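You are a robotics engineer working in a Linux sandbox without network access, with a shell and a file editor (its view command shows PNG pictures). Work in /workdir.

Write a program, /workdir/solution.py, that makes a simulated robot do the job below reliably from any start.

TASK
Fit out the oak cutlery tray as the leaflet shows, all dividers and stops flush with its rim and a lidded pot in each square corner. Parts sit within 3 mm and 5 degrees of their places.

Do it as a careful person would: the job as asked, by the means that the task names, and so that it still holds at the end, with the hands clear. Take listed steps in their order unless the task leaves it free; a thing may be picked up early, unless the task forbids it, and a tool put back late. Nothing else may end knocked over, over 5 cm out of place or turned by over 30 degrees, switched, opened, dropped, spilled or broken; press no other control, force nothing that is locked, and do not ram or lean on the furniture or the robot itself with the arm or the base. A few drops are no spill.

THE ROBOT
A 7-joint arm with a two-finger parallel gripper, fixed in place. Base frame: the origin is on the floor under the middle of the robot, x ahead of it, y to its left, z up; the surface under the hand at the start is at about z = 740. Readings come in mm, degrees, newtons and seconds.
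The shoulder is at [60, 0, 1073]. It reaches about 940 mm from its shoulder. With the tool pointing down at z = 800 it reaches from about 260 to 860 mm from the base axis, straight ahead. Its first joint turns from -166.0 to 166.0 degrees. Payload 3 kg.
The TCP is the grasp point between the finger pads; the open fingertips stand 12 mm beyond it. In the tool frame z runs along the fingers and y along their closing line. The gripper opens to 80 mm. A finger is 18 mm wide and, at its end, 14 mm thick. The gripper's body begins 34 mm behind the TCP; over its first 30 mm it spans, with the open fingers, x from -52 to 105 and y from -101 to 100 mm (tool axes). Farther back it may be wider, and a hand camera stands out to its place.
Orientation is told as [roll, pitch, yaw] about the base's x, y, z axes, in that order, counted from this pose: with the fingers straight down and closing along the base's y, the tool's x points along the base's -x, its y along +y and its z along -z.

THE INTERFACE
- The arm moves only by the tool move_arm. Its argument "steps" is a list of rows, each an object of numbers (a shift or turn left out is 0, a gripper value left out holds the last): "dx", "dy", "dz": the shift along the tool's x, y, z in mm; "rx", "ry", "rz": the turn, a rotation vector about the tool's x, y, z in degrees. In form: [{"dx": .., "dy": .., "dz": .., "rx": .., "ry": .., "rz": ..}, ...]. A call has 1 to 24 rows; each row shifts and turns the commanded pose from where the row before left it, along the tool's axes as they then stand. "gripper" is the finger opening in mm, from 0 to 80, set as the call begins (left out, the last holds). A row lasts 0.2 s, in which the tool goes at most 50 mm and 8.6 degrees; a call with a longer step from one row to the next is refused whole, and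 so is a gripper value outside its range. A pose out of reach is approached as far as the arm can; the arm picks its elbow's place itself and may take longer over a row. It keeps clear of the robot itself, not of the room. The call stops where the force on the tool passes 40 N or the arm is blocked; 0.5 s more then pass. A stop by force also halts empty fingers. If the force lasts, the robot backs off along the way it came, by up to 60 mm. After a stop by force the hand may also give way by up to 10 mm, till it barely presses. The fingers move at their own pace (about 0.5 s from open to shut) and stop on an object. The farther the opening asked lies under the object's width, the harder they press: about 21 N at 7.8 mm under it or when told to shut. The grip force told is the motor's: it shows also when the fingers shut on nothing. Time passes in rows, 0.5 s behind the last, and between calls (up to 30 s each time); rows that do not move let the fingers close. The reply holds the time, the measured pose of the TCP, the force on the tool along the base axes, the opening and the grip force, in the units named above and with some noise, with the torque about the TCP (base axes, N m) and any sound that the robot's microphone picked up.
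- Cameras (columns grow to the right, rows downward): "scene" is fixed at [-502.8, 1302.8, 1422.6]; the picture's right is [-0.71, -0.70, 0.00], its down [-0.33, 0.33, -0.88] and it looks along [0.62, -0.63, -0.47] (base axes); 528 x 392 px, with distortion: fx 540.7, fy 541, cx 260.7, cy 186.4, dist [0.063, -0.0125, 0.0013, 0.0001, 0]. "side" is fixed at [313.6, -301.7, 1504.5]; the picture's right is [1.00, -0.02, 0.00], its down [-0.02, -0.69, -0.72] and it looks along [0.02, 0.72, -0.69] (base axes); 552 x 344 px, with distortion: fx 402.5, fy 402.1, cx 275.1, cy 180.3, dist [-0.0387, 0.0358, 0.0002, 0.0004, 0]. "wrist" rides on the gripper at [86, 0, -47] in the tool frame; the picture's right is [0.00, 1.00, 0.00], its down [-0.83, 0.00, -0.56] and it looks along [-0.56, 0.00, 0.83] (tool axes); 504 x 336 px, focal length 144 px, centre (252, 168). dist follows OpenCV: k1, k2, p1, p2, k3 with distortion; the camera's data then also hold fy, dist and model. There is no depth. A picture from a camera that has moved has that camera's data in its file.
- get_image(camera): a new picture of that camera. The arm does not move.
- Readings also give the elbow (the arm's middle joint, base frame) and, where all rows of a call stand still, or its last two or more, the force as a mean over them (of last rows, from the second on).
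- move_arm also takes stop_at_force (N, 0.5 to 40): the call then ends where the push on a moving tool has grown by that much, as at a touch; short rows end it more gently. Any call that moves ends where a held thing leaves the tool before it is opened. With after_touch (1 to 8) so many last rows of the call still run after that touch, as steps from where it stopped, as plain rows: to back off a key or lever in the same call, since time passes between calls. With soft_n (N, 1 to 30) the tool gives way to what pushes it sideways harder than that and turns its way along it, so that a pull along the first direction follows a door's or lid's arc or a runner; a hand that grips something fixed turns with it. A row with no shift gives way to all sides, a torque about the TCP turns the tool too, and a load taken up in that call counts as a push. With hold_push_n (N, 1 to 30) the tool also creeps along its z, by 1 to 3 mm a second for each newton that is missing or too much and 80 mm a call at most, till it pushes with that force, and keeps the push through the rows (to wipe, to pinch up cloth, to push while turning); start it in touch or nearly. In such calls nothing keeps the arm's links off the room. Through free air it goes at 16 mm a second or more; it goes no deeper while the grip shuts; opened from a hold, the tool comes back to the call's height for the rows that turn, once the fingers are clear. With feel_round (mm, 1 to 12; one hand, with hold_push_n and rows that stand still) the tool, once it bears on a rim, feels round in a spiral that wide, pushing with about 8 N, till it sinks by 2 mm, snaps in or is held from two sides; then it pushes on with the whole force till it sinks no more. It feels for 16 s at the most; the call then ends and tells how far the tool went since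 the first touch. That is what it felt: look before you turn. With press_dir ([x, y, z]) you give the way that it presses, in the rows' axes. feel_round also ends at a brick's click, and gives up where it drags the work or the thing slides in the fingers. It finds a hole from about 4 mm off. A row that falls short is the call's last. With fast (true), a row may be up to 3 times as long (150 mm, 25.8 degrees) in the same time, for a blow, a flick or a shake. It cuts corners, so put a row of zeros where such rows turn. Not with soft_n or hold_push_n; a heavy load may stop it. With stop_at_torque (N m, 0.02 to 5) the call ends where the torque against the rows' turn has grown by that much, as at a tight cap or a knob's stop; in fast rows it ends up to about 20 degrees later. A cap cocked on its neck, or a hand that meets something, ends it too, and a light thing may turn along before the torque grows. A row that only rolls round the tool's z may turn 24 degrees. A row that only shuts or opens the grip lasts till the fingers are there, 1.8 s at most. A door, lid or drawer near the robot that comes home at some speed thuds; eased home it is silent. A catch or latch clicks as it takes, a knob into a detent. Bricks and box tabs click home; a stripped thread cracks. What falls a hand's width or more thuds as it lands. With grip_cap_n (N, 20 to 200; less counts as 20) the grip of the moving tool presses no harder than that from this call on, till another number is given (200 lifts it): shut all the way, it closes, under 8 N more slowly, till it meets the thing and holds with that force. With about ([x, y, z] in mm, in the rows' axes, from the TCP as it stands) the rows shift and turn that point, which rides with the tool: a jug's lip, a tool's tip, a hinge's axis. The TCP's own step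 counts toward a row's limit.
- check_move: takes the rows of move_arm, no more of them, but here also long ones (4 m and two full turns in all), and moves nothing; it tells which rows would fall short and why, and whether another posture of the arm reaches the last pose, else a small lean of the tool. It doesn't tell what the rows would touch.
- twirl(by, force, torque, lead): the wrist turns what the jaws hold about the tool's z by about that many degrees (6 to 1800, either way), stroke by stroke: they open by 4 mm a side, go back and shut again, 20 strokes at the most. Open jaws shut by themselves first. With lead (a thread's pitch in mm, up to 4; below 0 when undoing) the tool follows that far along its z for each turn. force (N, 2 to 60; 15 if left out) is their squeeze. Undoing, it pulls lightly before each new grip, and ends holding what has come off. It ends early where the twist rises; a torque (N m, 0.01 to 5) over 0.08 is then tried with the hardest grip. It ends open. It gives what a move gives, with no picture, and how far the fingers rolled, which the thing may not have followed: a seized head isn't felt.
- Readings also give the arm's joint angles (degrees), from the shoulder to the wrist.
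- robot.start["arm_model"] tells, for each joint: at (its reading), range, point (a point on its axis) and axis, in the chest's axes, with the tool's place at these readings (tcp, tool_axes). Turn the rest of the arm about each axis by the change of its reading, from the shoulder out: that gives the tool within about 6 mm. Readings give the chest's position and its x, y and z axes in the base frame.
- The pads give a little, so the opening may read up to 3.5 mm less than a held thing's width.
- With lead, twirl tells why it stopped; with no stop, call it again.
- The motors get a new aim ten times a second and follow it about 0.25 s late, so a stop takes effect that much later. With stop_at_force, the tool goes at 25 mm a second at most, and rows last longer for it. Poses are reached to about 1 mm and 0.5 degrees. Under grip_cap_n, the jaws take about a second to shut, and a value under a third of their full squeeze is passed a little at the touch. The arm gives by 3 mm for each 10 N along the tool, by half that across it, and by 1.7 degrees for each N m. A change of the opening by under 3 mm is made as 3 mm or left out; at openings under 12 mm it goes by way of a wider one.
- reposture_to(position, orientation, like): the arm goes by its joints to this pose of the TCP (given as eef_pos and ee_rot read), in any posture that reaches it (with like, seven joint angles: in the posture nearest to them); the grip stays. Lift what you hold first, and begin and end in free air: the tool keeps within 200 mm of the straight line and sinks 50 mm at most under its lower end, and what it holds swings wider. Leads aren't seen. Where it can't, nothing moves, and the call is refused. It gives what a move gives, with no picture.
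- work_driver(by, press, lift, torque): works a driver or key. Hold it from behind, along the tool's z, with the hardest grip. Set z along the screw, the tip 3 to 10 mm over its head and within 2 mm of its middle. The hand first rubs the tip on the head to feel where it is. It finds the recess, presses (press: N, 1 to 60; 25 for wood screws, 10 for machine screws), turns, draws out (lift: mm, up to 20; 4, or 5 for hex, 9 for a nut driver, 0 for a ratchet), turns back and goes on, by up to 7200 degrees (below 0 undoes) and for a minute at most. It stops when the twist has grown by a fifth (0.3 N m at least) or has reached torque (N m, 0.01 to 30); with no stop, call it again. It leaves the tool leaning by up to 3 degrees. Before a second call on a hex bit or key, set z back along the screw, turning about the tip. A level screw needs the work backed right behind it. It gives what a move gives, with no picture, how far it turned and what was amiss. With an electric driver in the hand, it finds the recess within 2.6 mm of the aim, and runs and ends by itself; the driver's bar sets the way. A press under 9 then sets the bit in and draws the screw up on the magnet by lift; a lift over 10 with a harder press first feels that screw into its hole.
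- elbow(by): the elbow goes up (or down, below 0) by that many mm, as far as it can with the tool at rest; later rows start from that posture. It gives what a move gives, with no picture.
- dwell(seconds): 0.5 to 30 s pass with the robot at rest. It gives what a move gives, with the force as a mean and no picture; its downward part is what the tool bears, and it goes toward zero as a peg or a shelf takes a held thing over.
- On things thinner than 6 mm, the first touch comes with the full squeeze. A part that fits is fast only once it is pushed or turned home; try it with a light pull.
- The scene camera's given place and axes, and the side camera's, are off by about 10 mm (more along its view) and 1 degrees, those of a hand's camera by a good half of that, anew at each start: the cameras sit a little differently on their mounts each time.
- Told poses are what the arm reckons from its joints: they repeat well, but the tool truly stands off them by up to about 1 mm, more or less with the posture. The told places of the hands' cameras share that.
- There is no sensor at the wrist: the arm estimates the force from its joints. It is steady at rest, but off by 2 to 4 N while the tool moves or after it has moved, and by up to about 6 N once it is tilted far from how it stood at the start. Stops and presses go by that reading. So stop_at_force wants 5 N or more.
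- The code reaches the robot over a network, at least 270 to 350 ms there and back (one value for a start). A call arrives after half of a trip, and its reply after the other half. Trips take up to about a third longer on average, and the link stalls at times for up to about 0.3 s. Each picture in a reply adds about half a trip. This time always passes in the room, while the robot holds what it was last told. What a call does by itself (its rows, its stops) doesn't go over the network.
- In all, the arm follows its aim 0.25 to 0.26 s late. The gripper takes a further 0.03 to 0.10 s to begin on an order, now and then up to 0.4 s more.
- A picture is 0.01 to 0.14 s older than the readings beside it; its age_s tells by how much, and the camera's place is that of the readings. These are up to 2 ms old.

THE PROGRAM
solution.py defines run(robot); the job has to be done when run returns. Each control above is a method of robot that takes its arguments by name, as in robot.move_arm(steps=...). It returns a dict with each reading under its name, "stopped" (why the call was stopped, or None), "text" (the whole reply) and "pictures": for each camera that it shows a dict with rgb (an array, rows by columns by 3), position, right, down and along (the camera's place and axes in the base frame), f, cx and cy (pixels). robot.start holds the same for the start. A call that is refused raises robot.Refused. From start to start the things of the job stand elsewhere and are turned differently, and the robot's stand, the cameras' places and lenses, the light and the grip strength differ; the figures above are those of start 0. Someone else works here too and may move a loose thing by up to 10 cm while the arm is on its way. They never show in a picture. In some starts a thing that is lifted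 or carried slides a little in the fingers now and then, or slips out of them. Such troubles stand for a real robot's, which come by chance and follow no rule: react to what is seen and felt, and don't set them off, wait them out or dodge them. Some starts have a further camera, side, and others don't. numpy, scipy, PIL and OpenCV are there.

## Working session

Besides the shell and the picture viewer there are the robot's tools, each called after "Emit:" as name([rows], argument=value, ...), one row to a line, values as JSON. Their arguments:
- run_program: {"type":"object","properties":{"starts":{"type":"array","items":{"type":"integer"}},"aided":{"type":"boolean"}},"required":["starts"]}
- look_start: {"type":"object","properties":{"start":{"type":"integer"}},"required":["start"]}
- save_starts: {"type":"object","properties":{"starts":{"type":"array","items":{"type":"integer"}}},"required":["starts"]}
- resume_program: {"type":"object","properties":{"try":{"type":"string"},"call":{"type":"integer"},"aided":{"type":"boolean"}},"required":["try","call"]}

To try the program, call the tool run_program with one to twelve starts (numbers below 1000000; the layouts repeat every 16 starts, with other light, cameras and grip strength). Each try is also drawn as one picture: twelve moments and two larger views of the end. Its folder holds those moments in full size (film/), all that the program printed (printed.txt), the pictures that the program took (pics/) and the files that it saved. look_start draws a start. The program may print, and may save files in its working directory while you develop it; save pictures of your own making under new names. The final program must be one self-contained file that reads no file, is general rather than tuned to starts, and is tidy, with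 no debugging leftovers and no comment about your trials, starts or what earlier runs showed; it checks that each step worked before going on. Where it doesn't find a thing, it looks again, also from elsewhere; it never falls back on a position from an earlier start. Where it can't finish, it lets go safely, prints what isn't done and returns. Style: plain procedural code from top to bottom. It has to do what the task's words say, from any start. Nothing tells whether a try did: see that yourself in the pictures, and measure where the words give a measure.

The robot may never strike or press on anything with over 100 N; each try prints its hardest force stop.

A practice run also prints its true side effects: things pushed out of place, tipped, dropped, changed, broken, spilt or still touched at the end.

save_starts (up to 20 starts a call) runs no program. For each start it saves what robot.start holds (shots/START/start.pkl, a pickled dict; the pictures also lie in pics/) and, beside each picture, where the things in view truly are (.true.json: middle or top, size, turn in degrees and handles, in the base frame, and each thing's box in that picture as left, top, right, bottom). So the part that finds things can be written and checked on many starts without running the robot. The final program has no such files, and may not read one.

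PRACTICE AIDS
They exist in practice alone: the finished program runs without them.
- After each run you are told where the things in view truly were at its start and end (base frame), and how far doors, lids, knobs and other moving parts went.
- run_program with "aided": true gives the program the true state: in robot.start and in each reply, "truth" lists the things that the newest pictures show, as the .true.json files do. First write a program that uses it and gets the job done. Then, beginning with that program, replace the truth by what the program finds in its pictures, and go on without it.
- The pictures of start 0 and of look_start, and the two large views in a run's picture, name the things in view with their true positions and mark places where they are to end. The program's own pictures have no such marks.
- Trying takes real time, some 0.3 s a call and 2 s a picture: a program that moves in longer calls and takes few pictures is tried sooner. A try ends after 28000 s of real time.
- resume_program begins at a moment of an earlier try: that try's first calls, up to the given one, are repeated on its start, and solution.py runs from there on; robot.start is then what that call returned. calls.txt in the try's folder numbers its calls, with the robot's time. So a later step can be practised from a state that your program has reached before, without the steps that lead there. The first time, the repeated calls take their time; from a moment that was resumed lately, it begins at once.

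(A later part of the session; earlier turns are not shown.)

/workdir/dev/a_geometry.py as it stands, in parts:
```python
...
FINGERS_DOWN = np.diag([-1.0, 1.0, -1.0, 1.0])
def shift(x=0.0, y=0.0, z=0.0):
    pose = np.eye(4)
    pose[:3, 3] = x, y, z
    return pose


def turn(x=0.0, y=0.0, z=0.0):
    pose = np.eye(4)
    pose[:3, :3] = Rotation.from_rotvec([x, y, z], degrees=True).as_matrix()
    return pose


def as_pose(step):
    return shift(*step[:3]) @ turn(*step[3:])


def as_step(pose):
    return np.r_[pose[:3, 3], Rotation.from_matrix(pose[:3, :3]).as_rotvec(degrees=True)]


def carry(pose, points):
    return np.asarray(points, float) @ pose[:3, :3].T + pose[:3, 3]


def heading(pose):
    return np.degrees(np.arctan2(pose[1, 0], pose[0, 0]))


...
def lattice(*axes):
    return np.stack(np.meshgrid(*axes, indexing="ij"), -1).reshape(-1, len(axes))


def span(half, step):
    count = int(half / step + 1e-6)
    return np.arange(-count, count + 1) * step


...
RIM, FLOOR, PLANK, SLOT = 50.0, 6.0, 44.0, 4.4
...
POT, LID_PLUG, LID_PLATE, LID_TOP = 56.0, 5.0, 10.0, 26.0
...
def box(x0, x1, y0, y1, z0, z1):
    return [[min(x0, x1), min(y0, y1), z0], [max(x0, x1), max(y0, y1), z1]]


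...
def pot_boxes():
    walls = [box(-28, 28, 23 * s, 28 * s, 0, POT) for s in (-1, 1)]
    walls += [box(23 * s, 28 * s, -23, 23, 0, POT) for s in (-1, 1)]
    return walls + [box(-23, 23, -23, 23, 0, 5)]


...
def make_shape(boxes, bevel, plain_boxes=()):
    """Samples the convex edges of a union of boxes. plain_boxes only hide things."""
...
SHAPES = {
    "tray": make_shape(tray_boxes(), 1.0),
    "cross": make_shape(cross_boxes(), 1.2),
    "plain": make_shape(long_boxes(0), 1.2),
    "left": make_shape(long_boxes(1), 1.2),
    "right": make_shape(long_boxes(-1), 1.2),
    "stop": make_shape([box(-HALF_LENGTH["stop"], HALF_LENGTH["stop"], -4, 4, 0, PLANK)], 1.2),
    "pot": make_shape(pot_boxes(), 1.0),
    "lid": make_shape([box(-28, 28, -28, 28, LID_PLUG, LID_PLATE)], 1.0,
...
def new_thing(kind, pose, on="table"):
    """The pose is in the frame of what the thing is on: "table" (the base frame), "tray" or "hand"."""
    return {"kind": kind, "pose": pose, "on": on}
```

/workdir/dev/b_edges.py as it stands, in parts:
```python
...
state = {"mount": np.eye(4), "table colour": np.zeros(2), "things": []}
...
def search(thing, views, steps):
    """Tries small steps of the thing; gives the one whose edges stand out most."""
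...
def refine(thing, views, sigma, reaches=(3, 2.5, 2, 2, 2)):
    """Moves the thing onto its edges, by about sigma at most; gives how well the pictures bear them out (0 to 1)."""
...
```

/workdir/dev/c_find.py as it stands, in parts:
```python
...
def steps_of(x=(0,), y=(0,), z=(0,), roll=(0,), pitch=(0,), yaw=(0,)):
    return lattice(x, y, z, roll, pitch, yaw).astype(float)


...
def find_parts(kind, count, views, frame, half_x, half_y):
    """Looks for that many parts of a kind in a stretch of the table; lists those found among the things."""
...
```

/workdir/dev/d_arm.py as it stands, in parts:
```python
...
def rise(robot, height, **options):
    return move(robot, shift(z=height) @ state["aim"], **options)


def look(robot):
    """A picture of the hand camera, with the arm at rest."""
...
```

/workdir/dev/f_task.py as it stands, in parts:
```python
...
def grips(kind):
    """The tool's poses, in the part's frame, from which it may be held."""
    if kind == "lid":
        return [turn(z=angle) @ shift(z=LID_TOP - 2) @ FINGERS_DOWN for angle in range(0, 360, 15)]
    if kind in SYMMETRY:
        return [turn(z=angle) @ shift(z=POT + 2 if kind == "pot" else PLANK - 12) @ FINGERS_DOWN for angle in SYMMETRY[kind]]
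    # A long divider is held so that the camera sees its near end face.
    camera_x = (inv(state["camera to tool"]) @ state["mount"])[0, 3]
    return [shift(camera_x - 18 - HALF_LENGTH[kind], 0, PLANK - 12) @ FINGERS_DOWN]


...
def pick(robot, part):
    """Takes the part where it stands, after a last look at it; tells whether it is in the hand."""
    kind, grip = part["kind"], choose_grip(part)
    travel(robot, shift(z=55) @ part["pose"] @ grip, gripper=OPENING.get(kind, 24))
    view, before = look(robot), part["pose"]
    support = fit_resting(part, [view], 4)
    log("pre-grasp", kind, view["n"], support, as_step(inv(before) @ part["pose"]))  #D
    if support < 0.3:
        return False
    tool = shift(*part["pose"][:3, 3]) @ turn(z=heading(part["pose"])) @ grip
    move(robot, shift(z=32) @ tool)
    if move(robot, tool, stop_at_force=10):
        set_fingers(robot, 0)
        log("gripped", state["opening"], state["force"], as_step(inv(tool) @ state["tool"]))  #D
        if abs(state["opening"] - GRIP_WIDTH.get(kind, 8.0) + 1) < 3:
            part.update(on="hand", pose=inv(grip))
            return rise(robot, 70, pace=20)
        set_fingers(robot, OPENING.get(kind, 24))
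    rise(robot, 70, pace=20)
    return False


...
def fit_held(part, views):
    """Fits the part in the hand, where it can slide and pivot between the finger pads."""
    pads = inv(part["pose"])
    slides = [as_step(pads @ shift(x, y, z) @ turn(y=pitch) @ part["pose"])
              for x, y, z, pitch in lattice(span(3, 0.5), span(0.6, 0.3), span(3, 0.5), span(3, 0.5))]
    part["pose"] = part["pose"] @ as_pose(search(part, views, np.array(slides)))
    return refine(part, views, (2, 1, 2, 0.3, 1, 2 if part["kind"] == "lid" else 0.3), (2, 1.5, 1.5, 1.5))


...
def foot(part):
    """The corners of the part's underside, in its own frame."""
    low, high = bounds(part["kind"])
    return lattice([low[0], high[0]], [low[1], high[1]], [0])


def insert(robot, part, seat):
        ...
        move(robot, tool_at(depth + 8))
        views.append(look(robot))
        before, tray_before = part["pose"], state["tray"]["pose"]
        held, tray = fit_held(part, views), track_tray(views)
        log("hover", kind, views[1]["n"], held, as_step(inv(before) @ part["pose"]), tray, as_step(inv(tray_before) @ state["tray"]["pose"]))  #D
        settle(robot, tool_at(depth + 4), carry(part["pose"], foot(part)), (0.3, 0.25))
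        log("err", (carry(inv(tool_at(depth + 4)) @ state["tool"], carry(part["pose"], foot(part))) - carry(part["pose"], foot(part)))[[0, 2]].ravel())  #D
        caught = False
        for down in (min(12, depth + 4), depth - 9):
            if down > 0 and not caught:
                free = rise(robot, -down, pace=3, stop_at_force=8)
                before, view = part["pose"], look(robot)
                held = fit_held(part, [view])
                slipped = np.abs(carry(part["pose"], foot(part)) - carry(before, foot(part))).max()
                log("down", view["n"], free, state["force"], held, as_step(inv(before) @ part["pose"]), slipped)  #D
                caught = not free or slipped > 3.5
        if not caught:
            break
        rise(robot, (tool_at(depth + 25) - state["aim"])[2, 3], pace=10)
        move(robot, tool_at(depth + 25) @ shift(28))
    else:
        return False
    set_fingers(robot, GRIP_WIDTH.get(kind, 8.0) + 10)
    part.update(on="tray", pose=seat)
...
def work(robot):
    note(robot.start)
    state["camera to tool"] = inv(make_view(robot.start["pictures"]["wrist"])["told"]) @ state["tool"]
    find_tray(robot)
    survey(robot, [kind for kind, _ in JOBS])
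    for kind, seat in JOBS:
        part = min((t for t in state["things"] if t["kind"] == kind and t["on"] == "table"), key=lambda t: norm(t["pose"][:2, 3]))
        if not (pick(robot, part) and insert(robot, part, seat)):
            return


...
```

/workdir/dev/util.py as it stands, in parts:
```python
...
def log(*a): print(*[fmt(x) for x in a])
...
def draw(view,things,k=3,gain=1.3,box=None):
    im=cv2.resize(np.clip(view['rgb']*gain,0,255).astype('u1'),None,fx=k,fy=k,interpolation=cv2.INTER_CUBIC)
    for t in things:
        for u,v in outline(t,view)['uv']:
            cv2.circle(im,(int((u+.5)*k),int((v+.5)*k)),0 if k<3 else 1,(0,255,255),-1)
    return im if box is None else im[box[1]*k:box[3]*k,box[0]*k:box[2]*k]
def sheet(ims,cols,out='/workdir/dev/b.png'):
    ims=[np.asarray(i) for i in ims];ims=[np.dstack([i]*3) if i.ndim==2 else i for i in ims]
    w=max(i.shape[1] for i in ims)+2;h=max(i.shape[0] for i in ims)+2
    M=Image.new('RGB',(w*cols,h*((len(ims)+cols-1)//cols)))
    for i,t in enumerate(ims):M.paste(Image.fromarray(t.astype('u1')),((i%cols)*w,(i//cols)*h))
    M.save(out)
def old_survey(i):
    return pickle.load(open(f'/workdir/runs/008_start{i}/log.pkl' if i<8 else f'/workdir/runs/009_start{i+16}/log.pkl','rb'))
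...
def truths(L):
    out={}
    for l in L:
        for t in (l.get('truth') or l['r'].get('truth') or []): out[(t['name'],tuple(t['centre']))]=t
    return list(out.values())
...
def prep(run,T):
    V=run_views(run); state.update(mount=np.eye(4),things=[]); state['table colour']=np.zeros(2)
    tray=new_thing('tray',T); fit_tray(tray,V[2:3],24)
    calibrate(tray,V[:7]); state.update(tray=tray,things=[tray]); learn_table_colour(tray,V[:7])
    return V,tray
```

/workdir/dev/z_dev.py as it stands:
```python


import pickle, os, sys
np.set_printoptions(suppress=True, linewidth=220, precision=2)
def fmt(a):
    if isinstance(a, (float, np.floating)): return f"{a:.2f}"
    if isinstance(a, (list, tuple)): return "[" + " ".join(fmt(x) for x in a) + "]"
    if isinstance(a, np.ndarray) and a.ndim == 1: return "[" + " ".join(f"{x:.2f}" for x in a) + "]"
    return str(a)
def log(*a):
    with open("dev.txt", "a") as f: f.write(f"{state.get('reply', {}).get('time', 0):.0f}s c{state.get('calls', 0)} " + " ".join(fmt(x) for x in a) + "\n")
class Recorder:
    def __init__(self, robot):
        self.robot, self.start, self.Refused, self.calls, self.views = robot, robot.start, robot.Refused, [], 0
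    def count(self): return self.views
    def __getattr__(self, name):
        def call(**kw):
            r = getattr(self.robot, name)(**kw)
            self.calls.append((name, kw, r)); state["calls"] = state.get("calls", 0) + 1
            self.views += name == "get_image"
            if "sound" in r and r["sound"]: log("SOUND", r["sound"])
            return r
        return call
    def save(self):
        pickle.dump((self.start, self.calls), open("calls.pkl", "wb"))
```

View /workdir/dev/b.png

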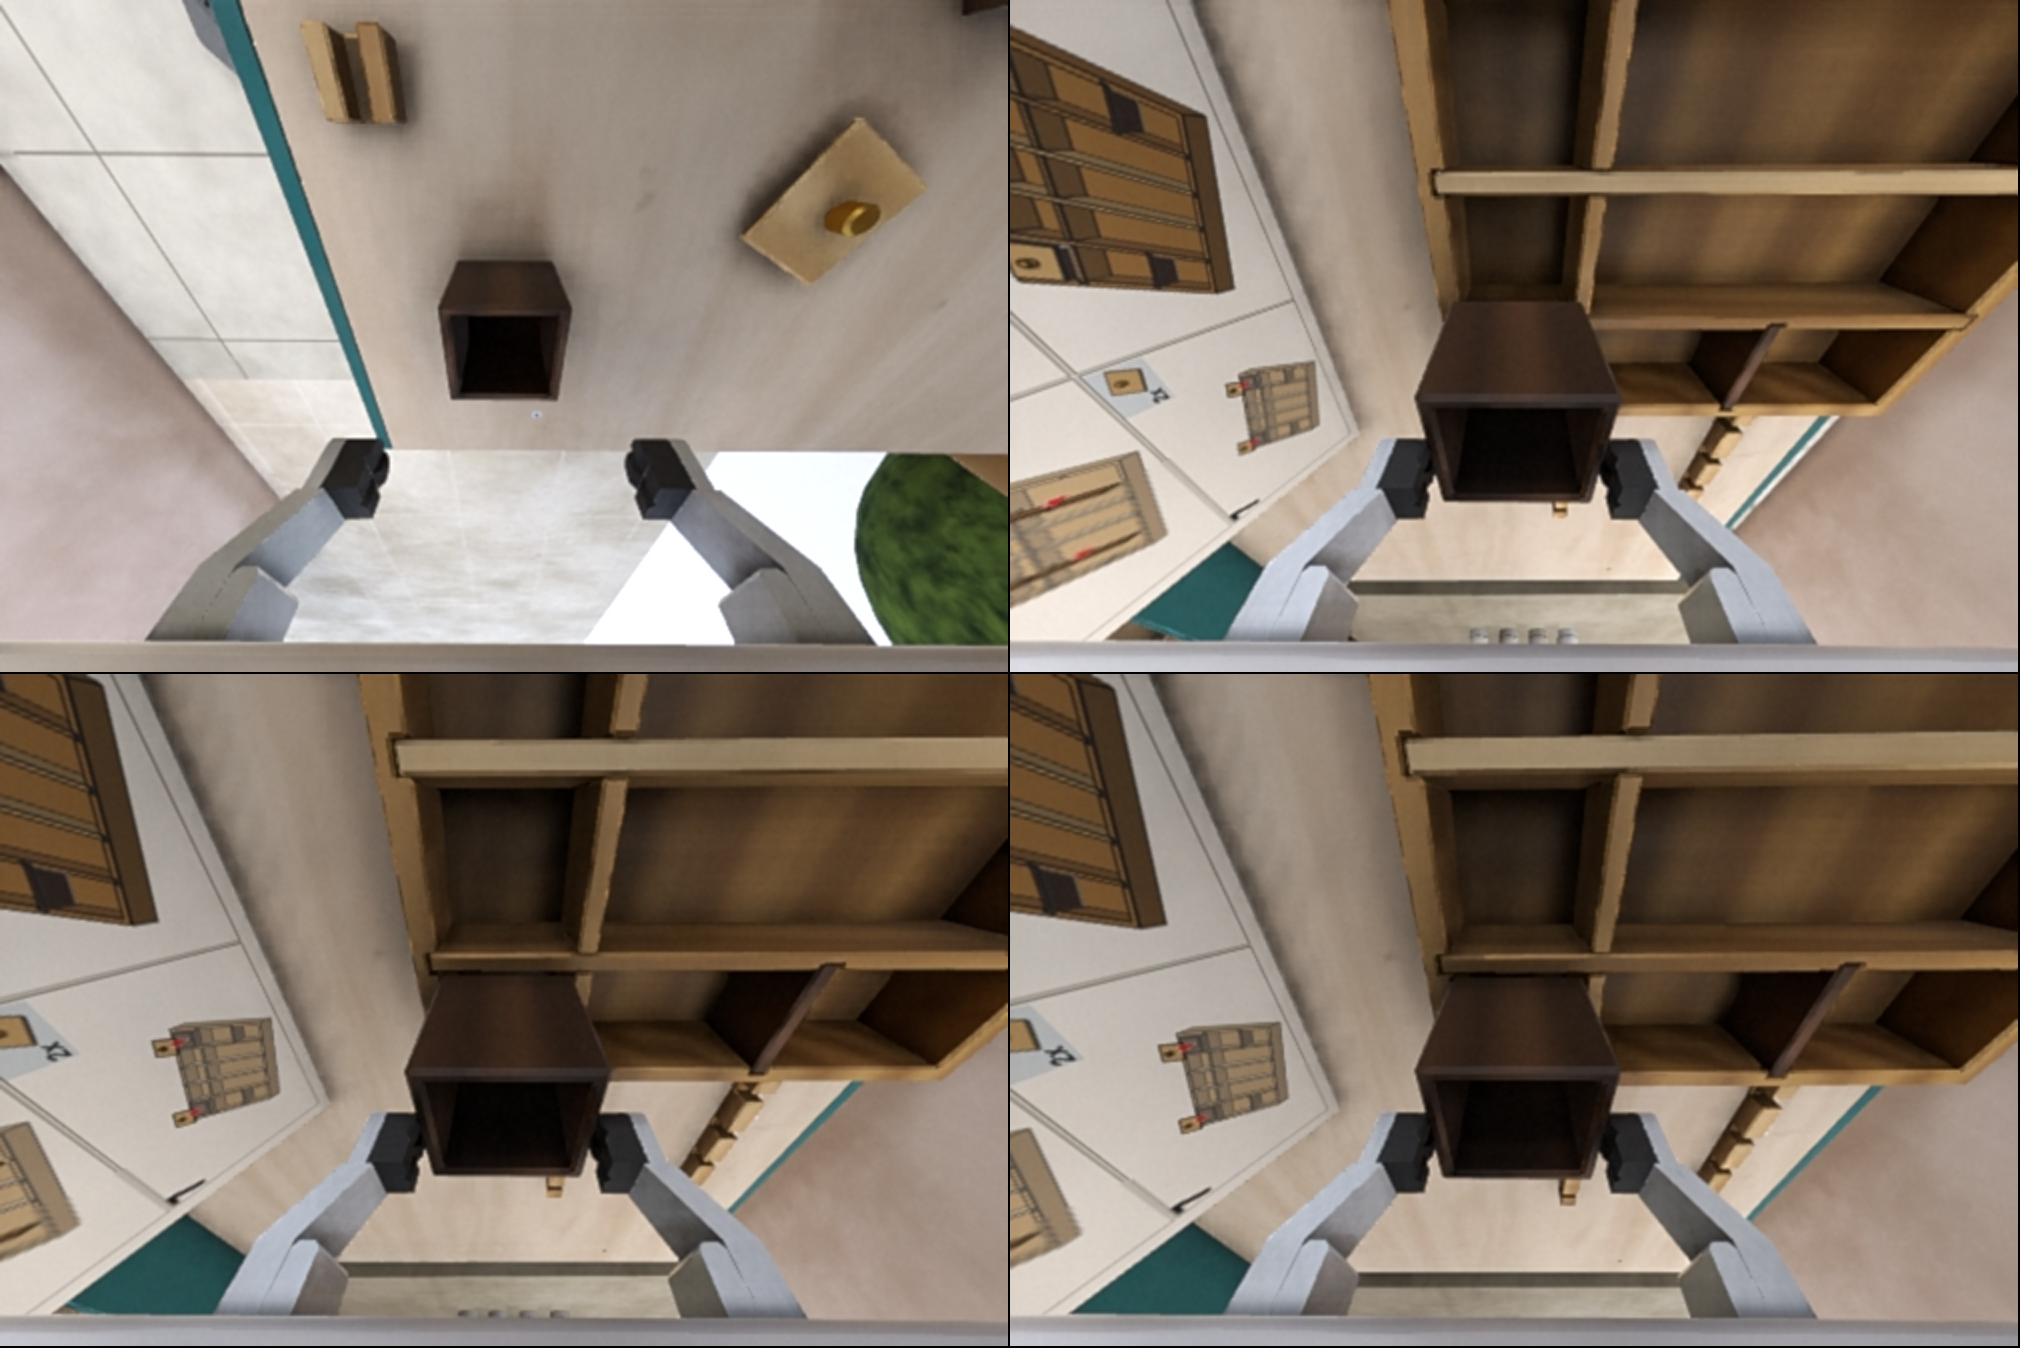

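View /workdir/runs/011_start10/film.png

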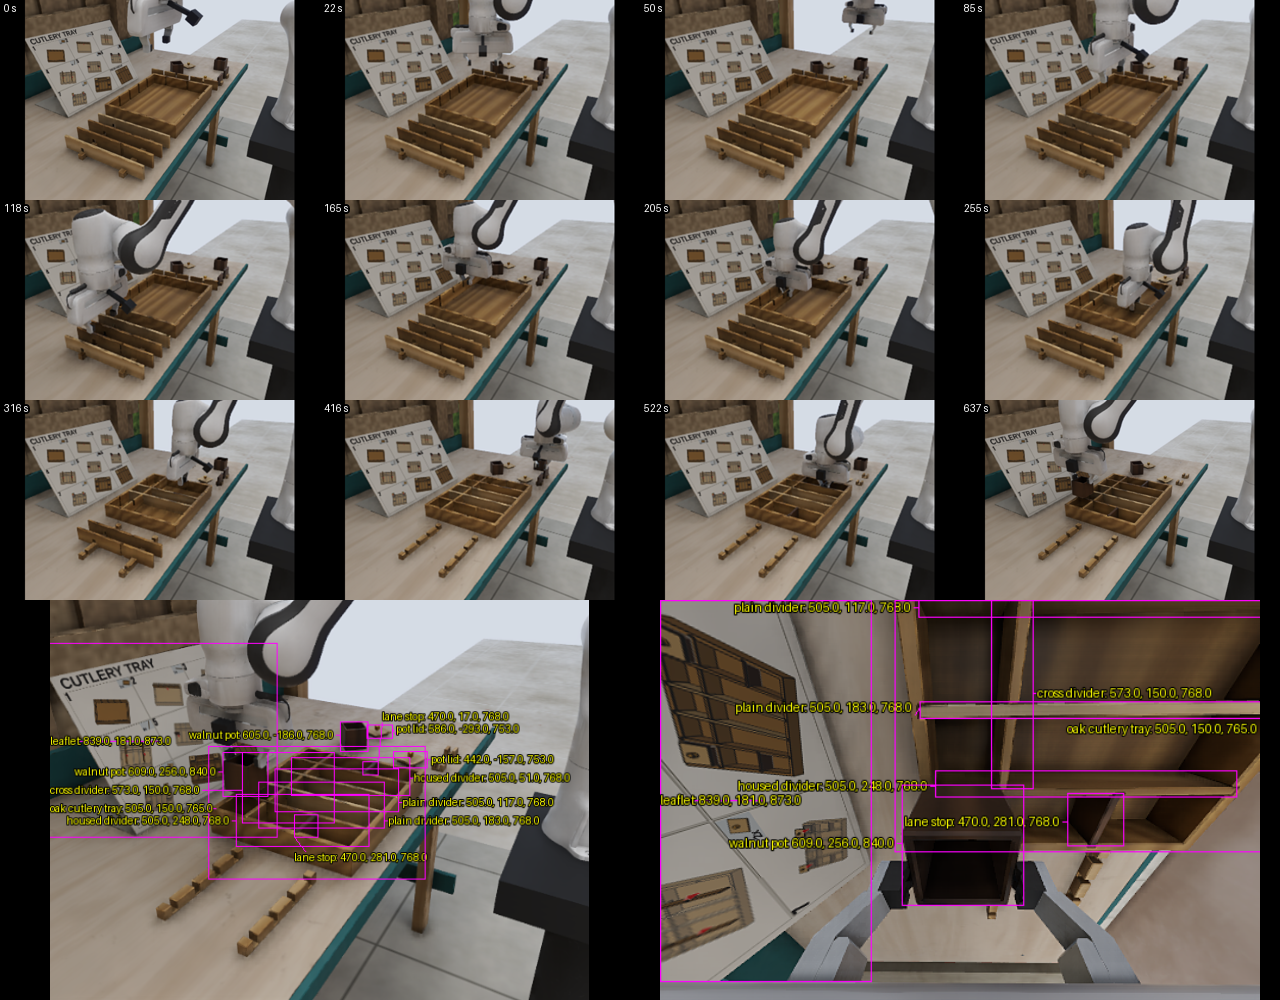

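```bash
cd /workdir/dev; cat > t.py <<'E'
from util import *
L=old_survey(2)
for t in truths(L):
    if 'pot' in t['name']: print(t)
V,tray=prep('011_start10',shift(505.5,149.67,740)@turn(z=-89.98))
print(as_step(state['mount']),as_step(tray['pose']))
pot=new_thing('pot',inv(shift(z=POT+2)@FINGERS_DOWN),'hand')
state['things'].append(pot)
ims=[draw(V[i],[pot],6,2.0,(180,130,330,270)) for i in (66,67)]
for i in (66,67):
    pot['pose']=inv(shift(z=POT+2)@FINGERS_DOWN)
    s=fit_held(pot,[V[i]]); print(s,as_step((shift(z=POT+2)@FINGERS_DOWN)@pot['pose']))
    ims.append(draw(V[i],[pot],6,2.0,(180,130,330,270)))
sheet(ims,2)
E
python3 t.py
```

```text
{'name': 'walnut pot', 'centre': [657.0, 130.0, 768.0], 'size': [56.0, 56.0, 56.0], 'yaw': -21.0, 'tilt': 0, 'foot_top_z': [740.0, 796.0]}
{'name': 'pot lid', 'centre': [731.0, 463.0, 753.0], 'size': [56.0, 56.0, 26.0], 'yaw': -168.0, 'tilt': 0, 'foot_top_z': [740.0, 766.0]}
{'name': 'walnut pot', 'centre': [553.0, 324.0, 768.0], 'size': [56.0, 56.0, 56.0], 'yaw': 101.0, 'tilt': 0, 'foot_top_z': [740.0, 796.0]}
{'name': 'pot lid', 'centre': [611.0, 399.0, 753.0], 'size': [56.0, 56.0, 26.0], 'yaw': 107.0, 'tilt': 0, 'foot_top_z': [740.0, 766.0]}
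[-1.2   0.3   2.15 -0.03 -0.12 -0.08] [505.48 149.68 740.     0.     0.   -89.99]
0.4899643635278908 [-0.54  0.68 -3.48  0.08 -1.42  0.33]
0.4662557815471422 [-3.92  0.52 -3.71 -0.12  3.   -0.2 ]
```

View /workdir/dev/b.png

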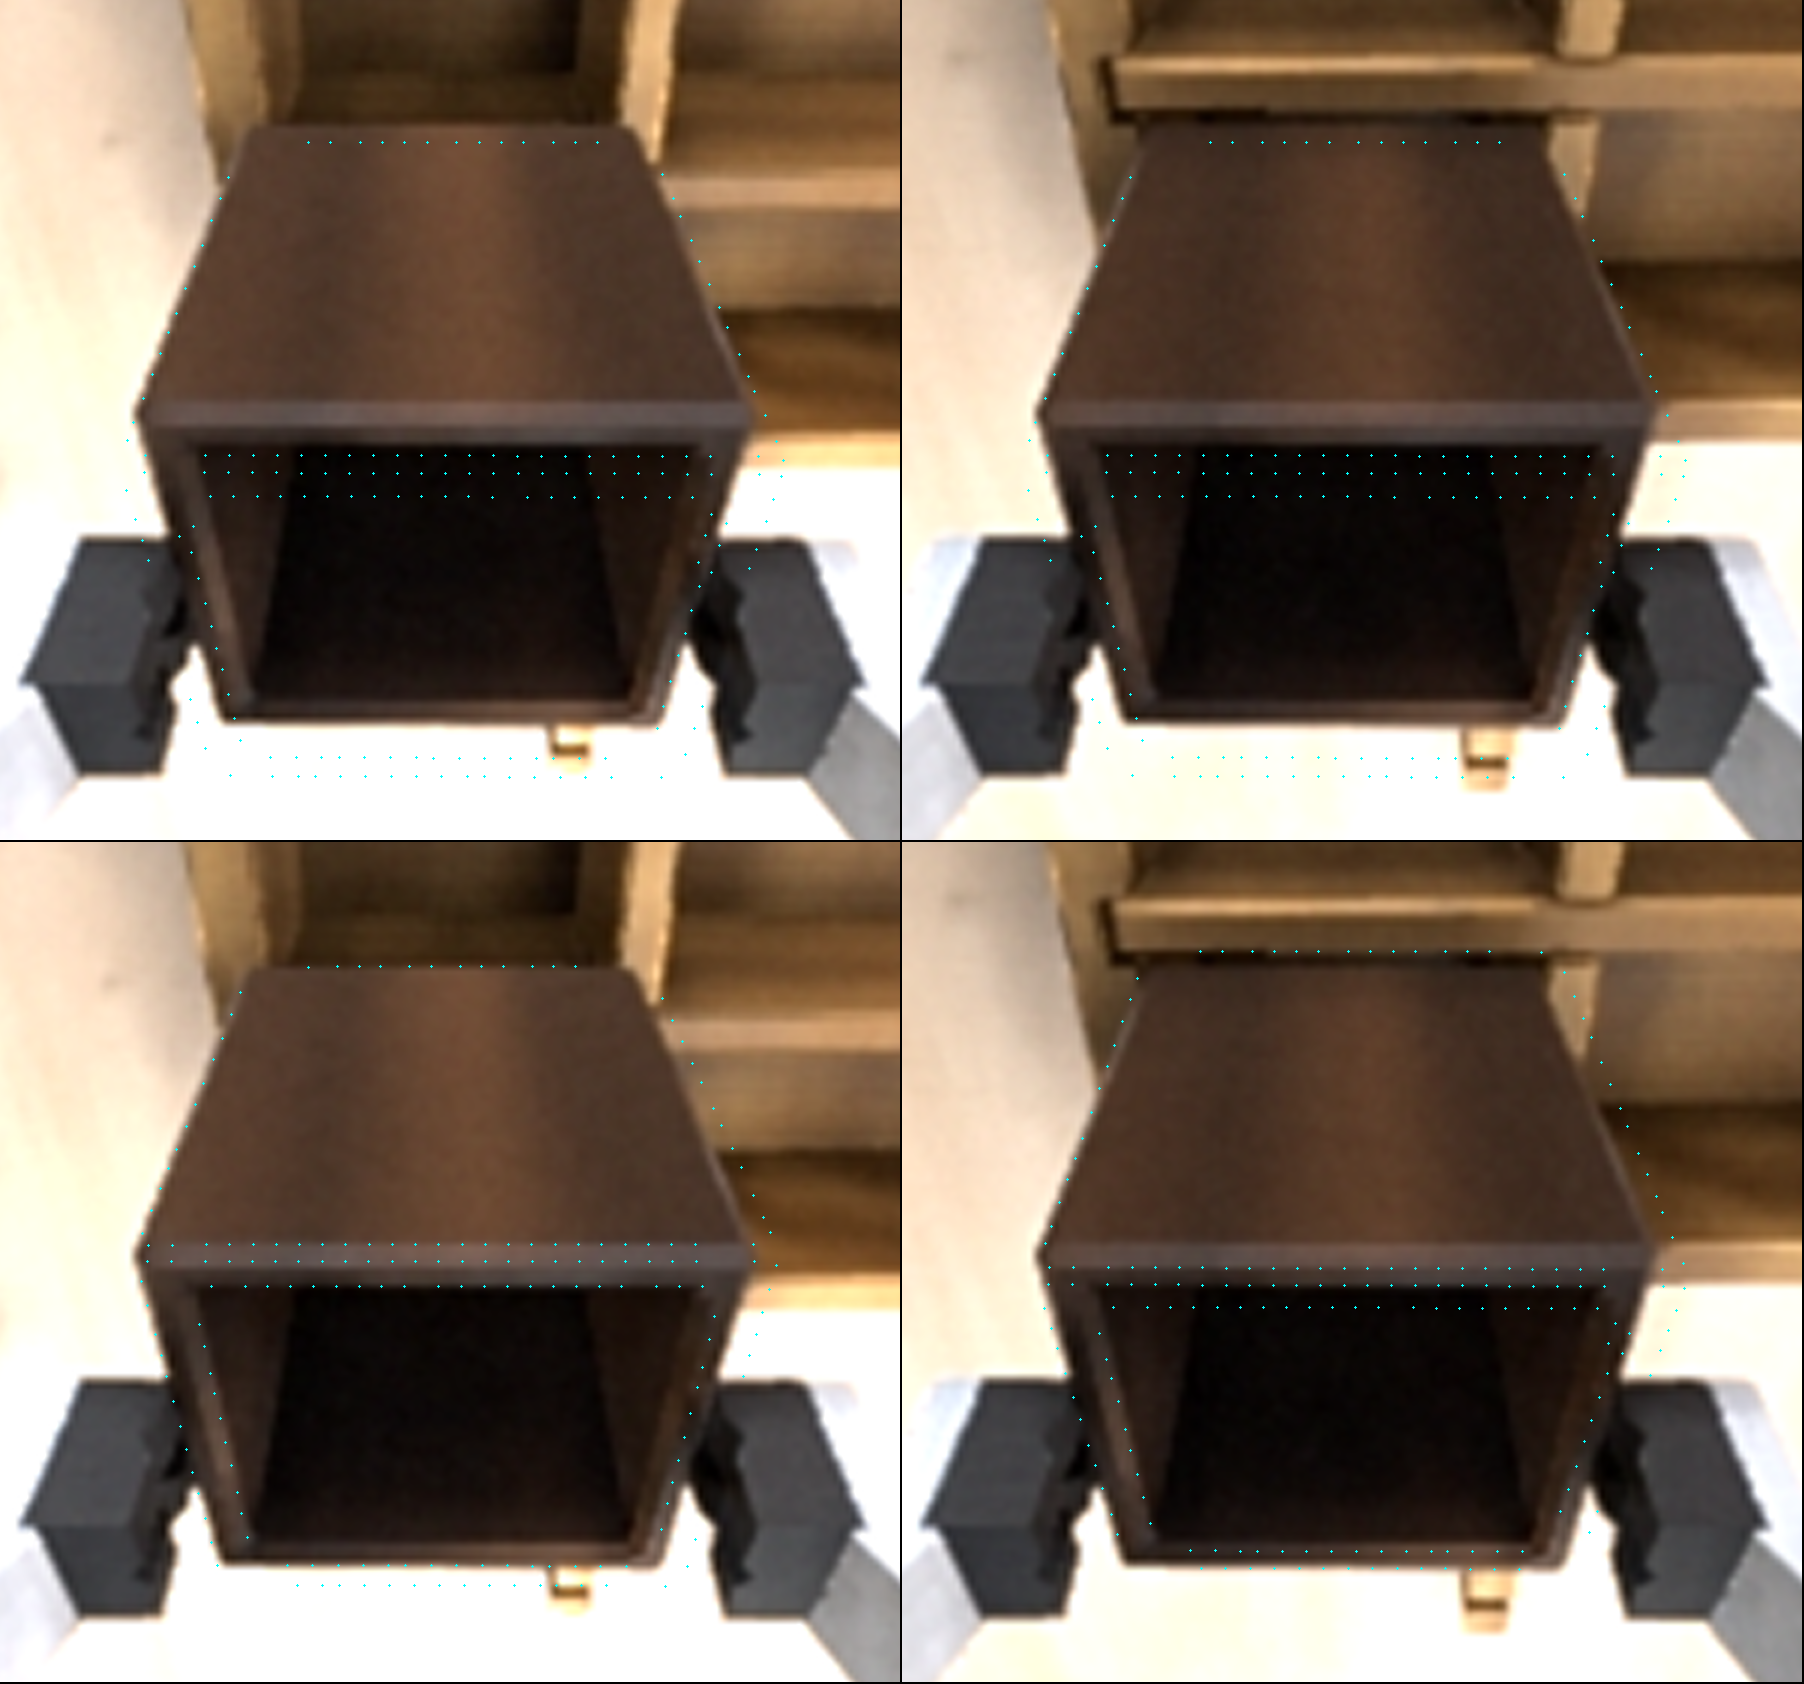

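```bash
cd /workdir/dev; cat > t.py <<'E'
from util import *
V,tray=prep('011_start10',shift(505.5,149.67,740)@turn(z=-89.98))
G=shift(z=POT+2)@FINGERS_DOWN
pot=new_thing('pot',inv(G),'hand')
state['things'].append(pot)
ims=[]
def potshape(w,H,bev,half=28):
    walls = [box(-half, half, (half-w) * s, half * s, 0, H) for s in (-1, 1)]
    walls += [box((half-w) * s, half * s, -(half-w), half-w, 0, H) for s in (-1, 1)]
    return make_shape(walls + [box(-(half-w), half-w, -(half-w), half-w, 0, 5)],bev)
for w in (4,5,6):
  for bev in (1,1.5):
    SHAPES['pot']=potshape(w,56,bev)
    for i in (66,67,69,70):
        pot['pose']=inv(G)@shift(z=-6)
        pot['pose']=pot['pose']@as_pose(search(pot,[V[i]],steps_of(span(2,.5),span(1,.3),span(3,.5))))
        s=refine(pot,[V[i]],(2,1,2,.3,1,.3),(2,1.5,1.5,1.5,1.5)); print(w,bev,i,round(s,2),as_step(G@pot['pose']))
        if w==5 and bev==1 and i==66: ims.append(draw(V[i],[pot],6,2.0,(180,130,330,270)))
SHAPES['pot']=potshape(5,56,1)
# on table
state['things']=[tray]
f=find_parts('pot',2,V[7:19],tray['pose']@shift(0,70),620,280)
for p in f:
    print(as_step(p['pose']))
p=min(f,key=lambda t:norm(t['pose'][:2,3]))
ims.append(draw(V[65],[p],6,2.0,(180,100,330,240)))
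for sig in (.3,3):
    q=dict(p); state['things']=[tray,q]
    print(refine(q,[V[65]],(3,3,sig,.1,.1,3)),as_step(q['pose']))
ims.append(draw(V[65],[q],6,2.0,(180,100,330,240)))
sheet(ims,2)
E
python3 t.py; sed -n '314,330p' ../runs/011_start10/calls.txt | cut -c1-250
```

```text
4 1 66 0.54 [ 0.51 -0.57 -5.99  0.05  0.32  0.07]
4 1 67 0.5 [ 0.49 -0.64 -6.    0.02  0.35  0.03]
4 1 69 0.48 [ 1.24 -0.59 -5.46  0.25  0.36  0.33]
4 1 70 0.49 [ 0.98 -0.57 -5.34  0.07  0.4   0.15]
4 1.5 66 0.48 [ 0.16 -0.42 -5.59  0.11 -0.22 -0.02]
4 1.5 67 0.44 [ 0.16 -0.39 -5.6   0.12 -0.24 -0.09]
4 1.5 69 0.34 [ 0.38 -0.32 -4.83 -0.13 -0.03 -0.08]
4 1.5 70 0.4 [ 0.41  0.27 -4.75  0.01  0.19 -0.03]
5 1 66 0.56 [ 0.67 -0.58 -6.11 -0.02 -0.24  0.08]
5 1 67 0.53 [ 0.63 -0.62 -6.11 -0.05 -0.23  0.03]
5 1 69 0.46 [-0.36  0.3  -4.62  0.11 -1.15  0.09]
5 1 70 0.53 [ 1.78 -0.5  -5.8   0.04 -1.69  0.06]
5 1.5 66 0.62 [ 0.1  -0.6  -5.42  0.02 -0.17 -0.02]
5 1.5 67 0.58 [-0.01 -0.66 -5.39 -0.07 -0.11 -0.03]
5 1.5 69 0.45 [ 0.96 -0.63 -5.05  0.1   0.04  0.03]
5 1.5 70 0.46 [ 0.73 -0.52 -4.96  0.18  0.13  0.04]
6 1 66 0.53 [ 0.77 -0.57 -6.11 -0.   -0.58  0.02]
6 1 67 0.52 [ 0.65 -0.66 -6.08 -0.11 -0.55 -0.03]
6 1 69 0.52 [ 1.26 -0.53 -5.48  0.3   0.36  0.26]
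6 1 70 0.53 [ 1.19 -0.57 -5.5   0.19  0.41  0.18]
6 1.5 66 0.46 [ 0.09 -0.44 -5.47  0.06 -0.27  0.05]
6 1.5 67 0.43 [ 0.04 -0.68 -5.42 -0.01 -0.25  0.02]
6 1.5 69 0.37 [ 0.28 -0.87 -4.55  0.42  0.58 -0.1 ]
6 1.5 70 0.37 [ 0.19 -0.93 -4.46  0.23  0.57  0.14]
pot [[0.35 0.55 0.73 498 -77] [0.34 0.54 0.70 336 100] [0.00 0.29 0.00 80 277] [0.00 0.21 0.00 -198 39]]
[ 428.67 -348.79  740.29    0.35    0.02  -89.48]
[ 605.09 -186.28  739.64   -0.08    0.05  -51.26]
0.6581744127633946 [ 428.15 -349.03  738.99    0.33    0.    -89.95]
0.6717778466989982 [ 428.16 -349.3   738.44    0.34    0.03  -89.89]
314 529.5 s get_image
315 535.7 s move_arm
316 537.9 s move_arm
317 539.4 s dwell
318 539.8 s get_image
319 541.0 s move_arm
320 543.2 s move_arm
321 544.8 s move_arm
322 546.5 s move_arm
323 552.2 s move_arm
324 554.5 s move_arm
325 555.9 s dwell
326 556.2 s get_image
327 557.4 s move_arm
328 558.8 s dwell
329 559.1 s get_image
330 561.7 s move_arm
```

View /workdir/dev/b.png

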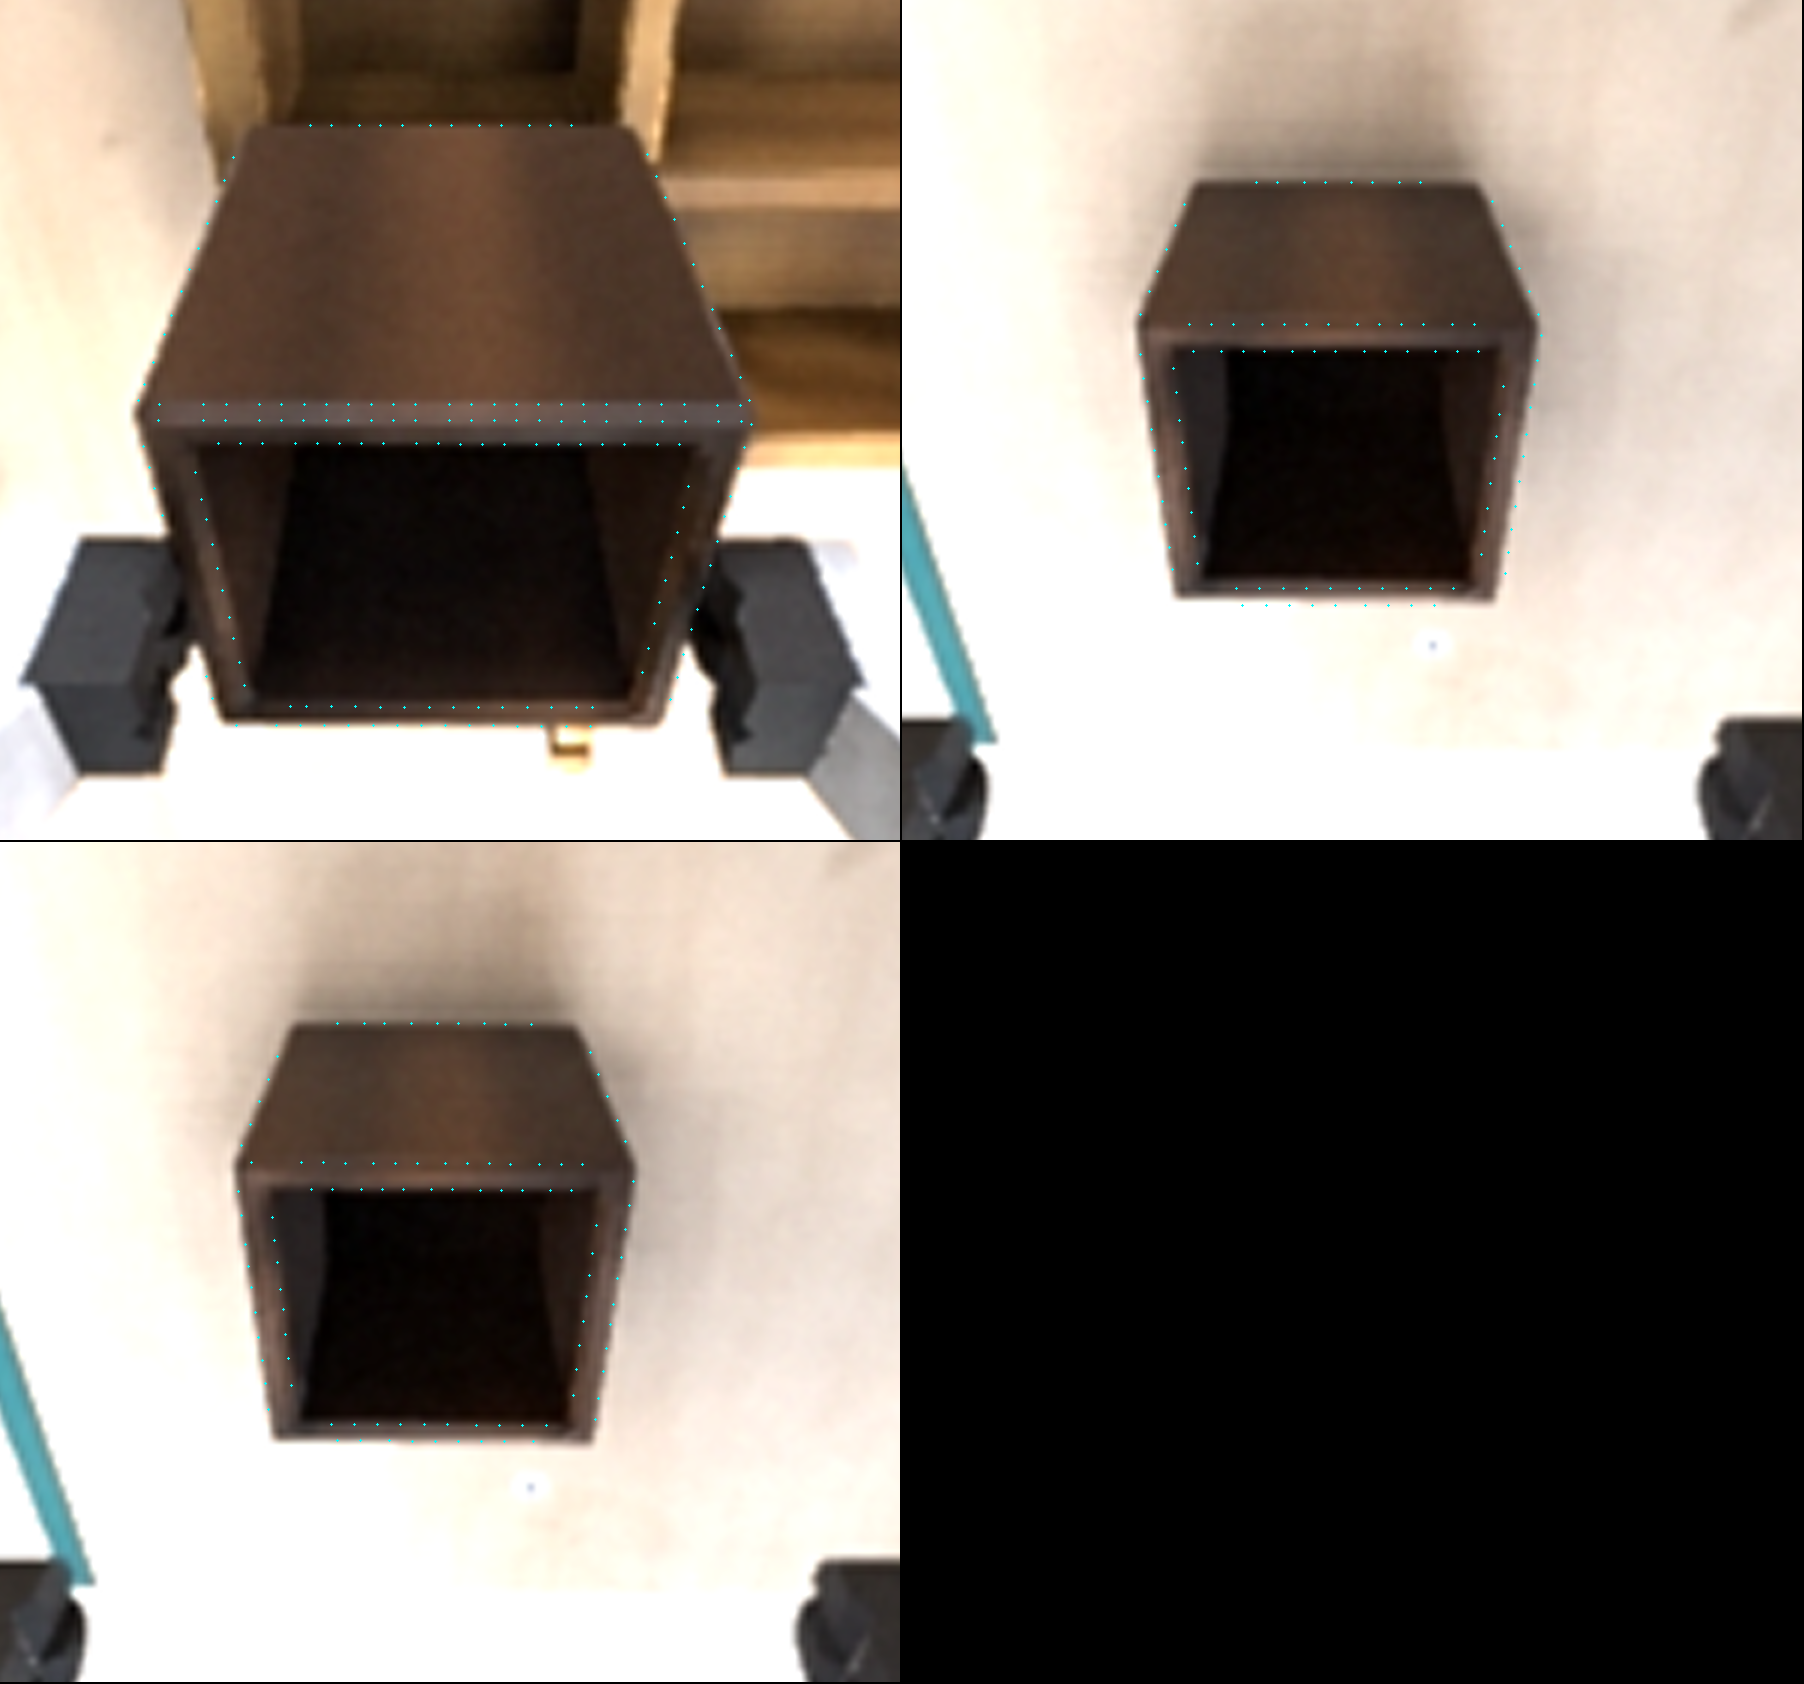

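```bash
cd /workdir/dev; python3 - <<'E'
import re
s=open('a_geometry.py').read()
s=s.replace('"pot": make_shape(pot_boxes(), 1.0)','"pot": make_shape(pot_boxes(), 1.5)')
open('a_geometry.py','w').write(s)
s=open('f_task.py').read()
s=s.replace('shift(z=POT + 2 if kind == "pot" else PLANK - 12)','shift(z=POT - 4 if kind == "pot" else PLANK - 12)')
s=s.replace('''            part.update(on="hand", pose=inv(grip))
            return rise(robot, 70, pace=20)
''','''            part.update(on="hand", pose=inv(grip) @ shift(z=(part["pose"] @ grip - state["tool"])[2, 3]))
            rise(robot, 70, pace=20)
            view, before = look(robot), part["pose"]
            held = fit_held(part, [view])
            log("lifted", view["n"], state["opening"], held, as_step(inv(before) @ part["pose"]))  #D
            return state["opening"] > 3
''')
old=s[s.index('    pads = inv(part["pose"])'):s.index('    return refine(part, views, (2, 1, 2')]
new='''    for wide in (10, 2):
        pads, xz = inv(part["pose"]), span(wide, wide / 10)
        pivots = [as_step(pads @ turn(y=pitch) @ part["pose"]) for pitch in span(wide, wide / 14)]
        slides = lattice(xz, span(0.8, 0.8), xz) @ pads[:3, :3].T
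        steps = (np.array(pivots)[:, None] + np.c_[slides, 0 * slides]).reshape(-1, 6)
        part["pose"] = part["pose"] @ as_pose(search(part, views, steps))
'''
s=s.replace(old,new)
s=s.replace('''        for down in (min(12, depth + 4), depth - 9):''','''        for down in (min(12, depth + 4), depth - 9 - 5 * (kind == "pot")):''')
s=s.replace('''np.abs(carry(part["pose"], foot(part)) - carry(before, foot(part))).max()''','''np.abs(carry(part["pose"], foot(part)) - carry(before, foot(part)))[:, 2].max()''')
s=s.replace('slipped > 3.5','slipped > 4')
s=s.replace('''        if not (pick(robot, part) and insert''','''        if kind == "lid":
            pot = min((t for t in state["things"] if t["kind"] == "pot"), key=lambda t: norm((t["pose"] - seat)[:3, 3]))
            seat = shift(*pot["pose"][:2, 3], seat[2, 3]) @ turn(z=heading(pot["pose"]))
        if not (pick(robot, part) and insert''')
open('f_task.py','w').write(s)
E
cat > t.py <<'E'
from util import *
import time
V,tray=prep('011_start10',shift(505.5,149.67,740)@turn(z=-89.98))
for kind,G,idx in [('pot',shift(z=POT+2)@FINGERS_DOWN,(66,67,68,69,70)),('cross',grips('cross')[0],(24,25,26,27)),('plain',grips('plain')[0],(30,31,32,33)),('plain',grips('plain')[0],(36,37,38,39)),('right',grips('plain')[0],(48,49,50,51)),('stop',grips('stop')[0],(54,55,56,57)),('stop',grips('stop')[0],(60,61,62,63))]:
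    p=new_thing(kind,inv(G),'hand'); state['things']=[tray,p]
    for vs in [[i] for i in idx]+[idx[:2]]:
        p['pose']=inv(G); t=time.time()
        s=fit_held(p,[V[i] for i in vs]); print(kind,vs,round(s,2),as_step(G@p['pose']),round(time.time()-t,2))
E
python3 t.py
```

```text
pot [66] 0.62 [ 0.12 -0.6  -5.42  0.01 -0.18 -0.03] 0.17
pot [67] 0.58 [ 0.   -0.66 -5.38 -0.07 -0.12 -0.02] 0.17
pot [68] 0.59 [ 1.26 -0.54 -5.08  0.06 -1.65  0.01] 0.17
pot [69] 0.59 [ 1.23 -0.51 -5.09  0.1  -1.62 -0.01] 0.17
pot [70] 0.6 [ 1.2  -0.45 -5.09  0.15 -1.61  0.01] 0.32
pot (66, 67) 0.6 [ 0.06 -0.64 -5.4  -0.03 -0.15 -0.03] 0.5
cross [24] 0.47 [-0.04 -0.56  1.05  0.02 -0.06  0.05] 0.3
cross [25] 0.48 [-0.1  -0.58  1.07 -0.02 -0.04  0.07] 0.23
cross [26] 0.45 [ 0.32 -0.61  1.91 -0.   -1.02  0.03] 0.23
cross [27] 0.58 [-0.04 -0.61  2.1  -0.   -0.96  0.03] 0.22
cross (24, 25) 0.47 [-0.02 -0.55  1.04  0.02 -0.07  0.06] 0.44
plain [30] 0.66 [-0.08 -0.68  1.91  0.01 -0.15 -0.02] 0.22
plain [31] 0.65 [-0.22 -0.66  1.63  0.03 -0.02 -0.02] 0.32
plain [32] 0.66 [ 0.05 -0.68  2.41  0.01 -0.34 -0.03] 0.26
plain [33] 0.72 [-0.34 -0.63  1.78 -0.    0.01  0.01] 0.23
plain (30, 31) 0.65 [-0.17 -0.69  1.69  0.02 -0.06 -0.03] 0.28
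plain [36] 0.64 [-0.88 -0.74  1.48 -0.04 -0.37 -0.04] 0.15
plain [37] 0.64 [-1.01 -0.62  1.2   0.01 -0.25 -0.  ] 0.15
plain [38] 0.62 [-1.2  -0.76  0.75 -0.08  0.02 -0.04] 0.14
plain [39] 0.65 [-2.81 -0.7   0.1  -0.01  0.14 -0.03] 0.13
plain (36, 37) 0.64 [-0.97 -0.65  1.26  0.01 -0.28 -0.01] 0.42
right [48] 0.56 [ 0.3  -0.63  0.81 -0.01 -0.34 -0.  ] 0.15
right [49] 0.59 [ 0.19 -0.58  0.6  -0.03 -0.21  0.03] 0.15
right [50] 0.59 [ 0.9  -0.62  3.04 -0.08 -1.23  0.03] 0.14
right [51] 0.62 [-2.64 -0.7  -0.51 -0.01  0.57 -0.03] 0.13
right (48, 49) 0.57 [ 0.24 -0.64  0.56 -0.04 -0.23  0.  ] 0.29
stop [54] 0.61 [-0.71 -0.63 -0.92 -0.   -0.04  0.01] 0.07
stop [55] 0.58 [-0.7  -0.63 -0.91 -0.02 -0.04 -0.  ] 0.07
stop [56] 0.57 [-2.93 -0.66 -0.08 -0.03  0.59 -0.04] 0.08
stop [57] 0.38 [-8.8  -0.63  1.52 -0.01 -1.41 -0.06] 0.08
stop (54, 55) 0.6 [-0.67 -0.63 -0.93 -0.02 -0.05  0.  ] 0.13
stop [60] 0.5 [-2.11 -0.65  0.02 -0.05 -1.52  0.04] 0.07
stop [61] 0.46 [-5.35 -0.64 -0.31  0.02  0.85  0.08] 0.08
stop [62] 0.54 [-3.04 -0.64 -1.14 -0.03  0.24 -0.  ] 0.08
stop [63] 0.31 [-8.02 -0.76  0.79 -0.03 -0.69 -0.03] 0.07
stop (60, 61) 0.52 [-1.55 -0.61 -1.7   0.01 -0.3   0.01] 0.14
```

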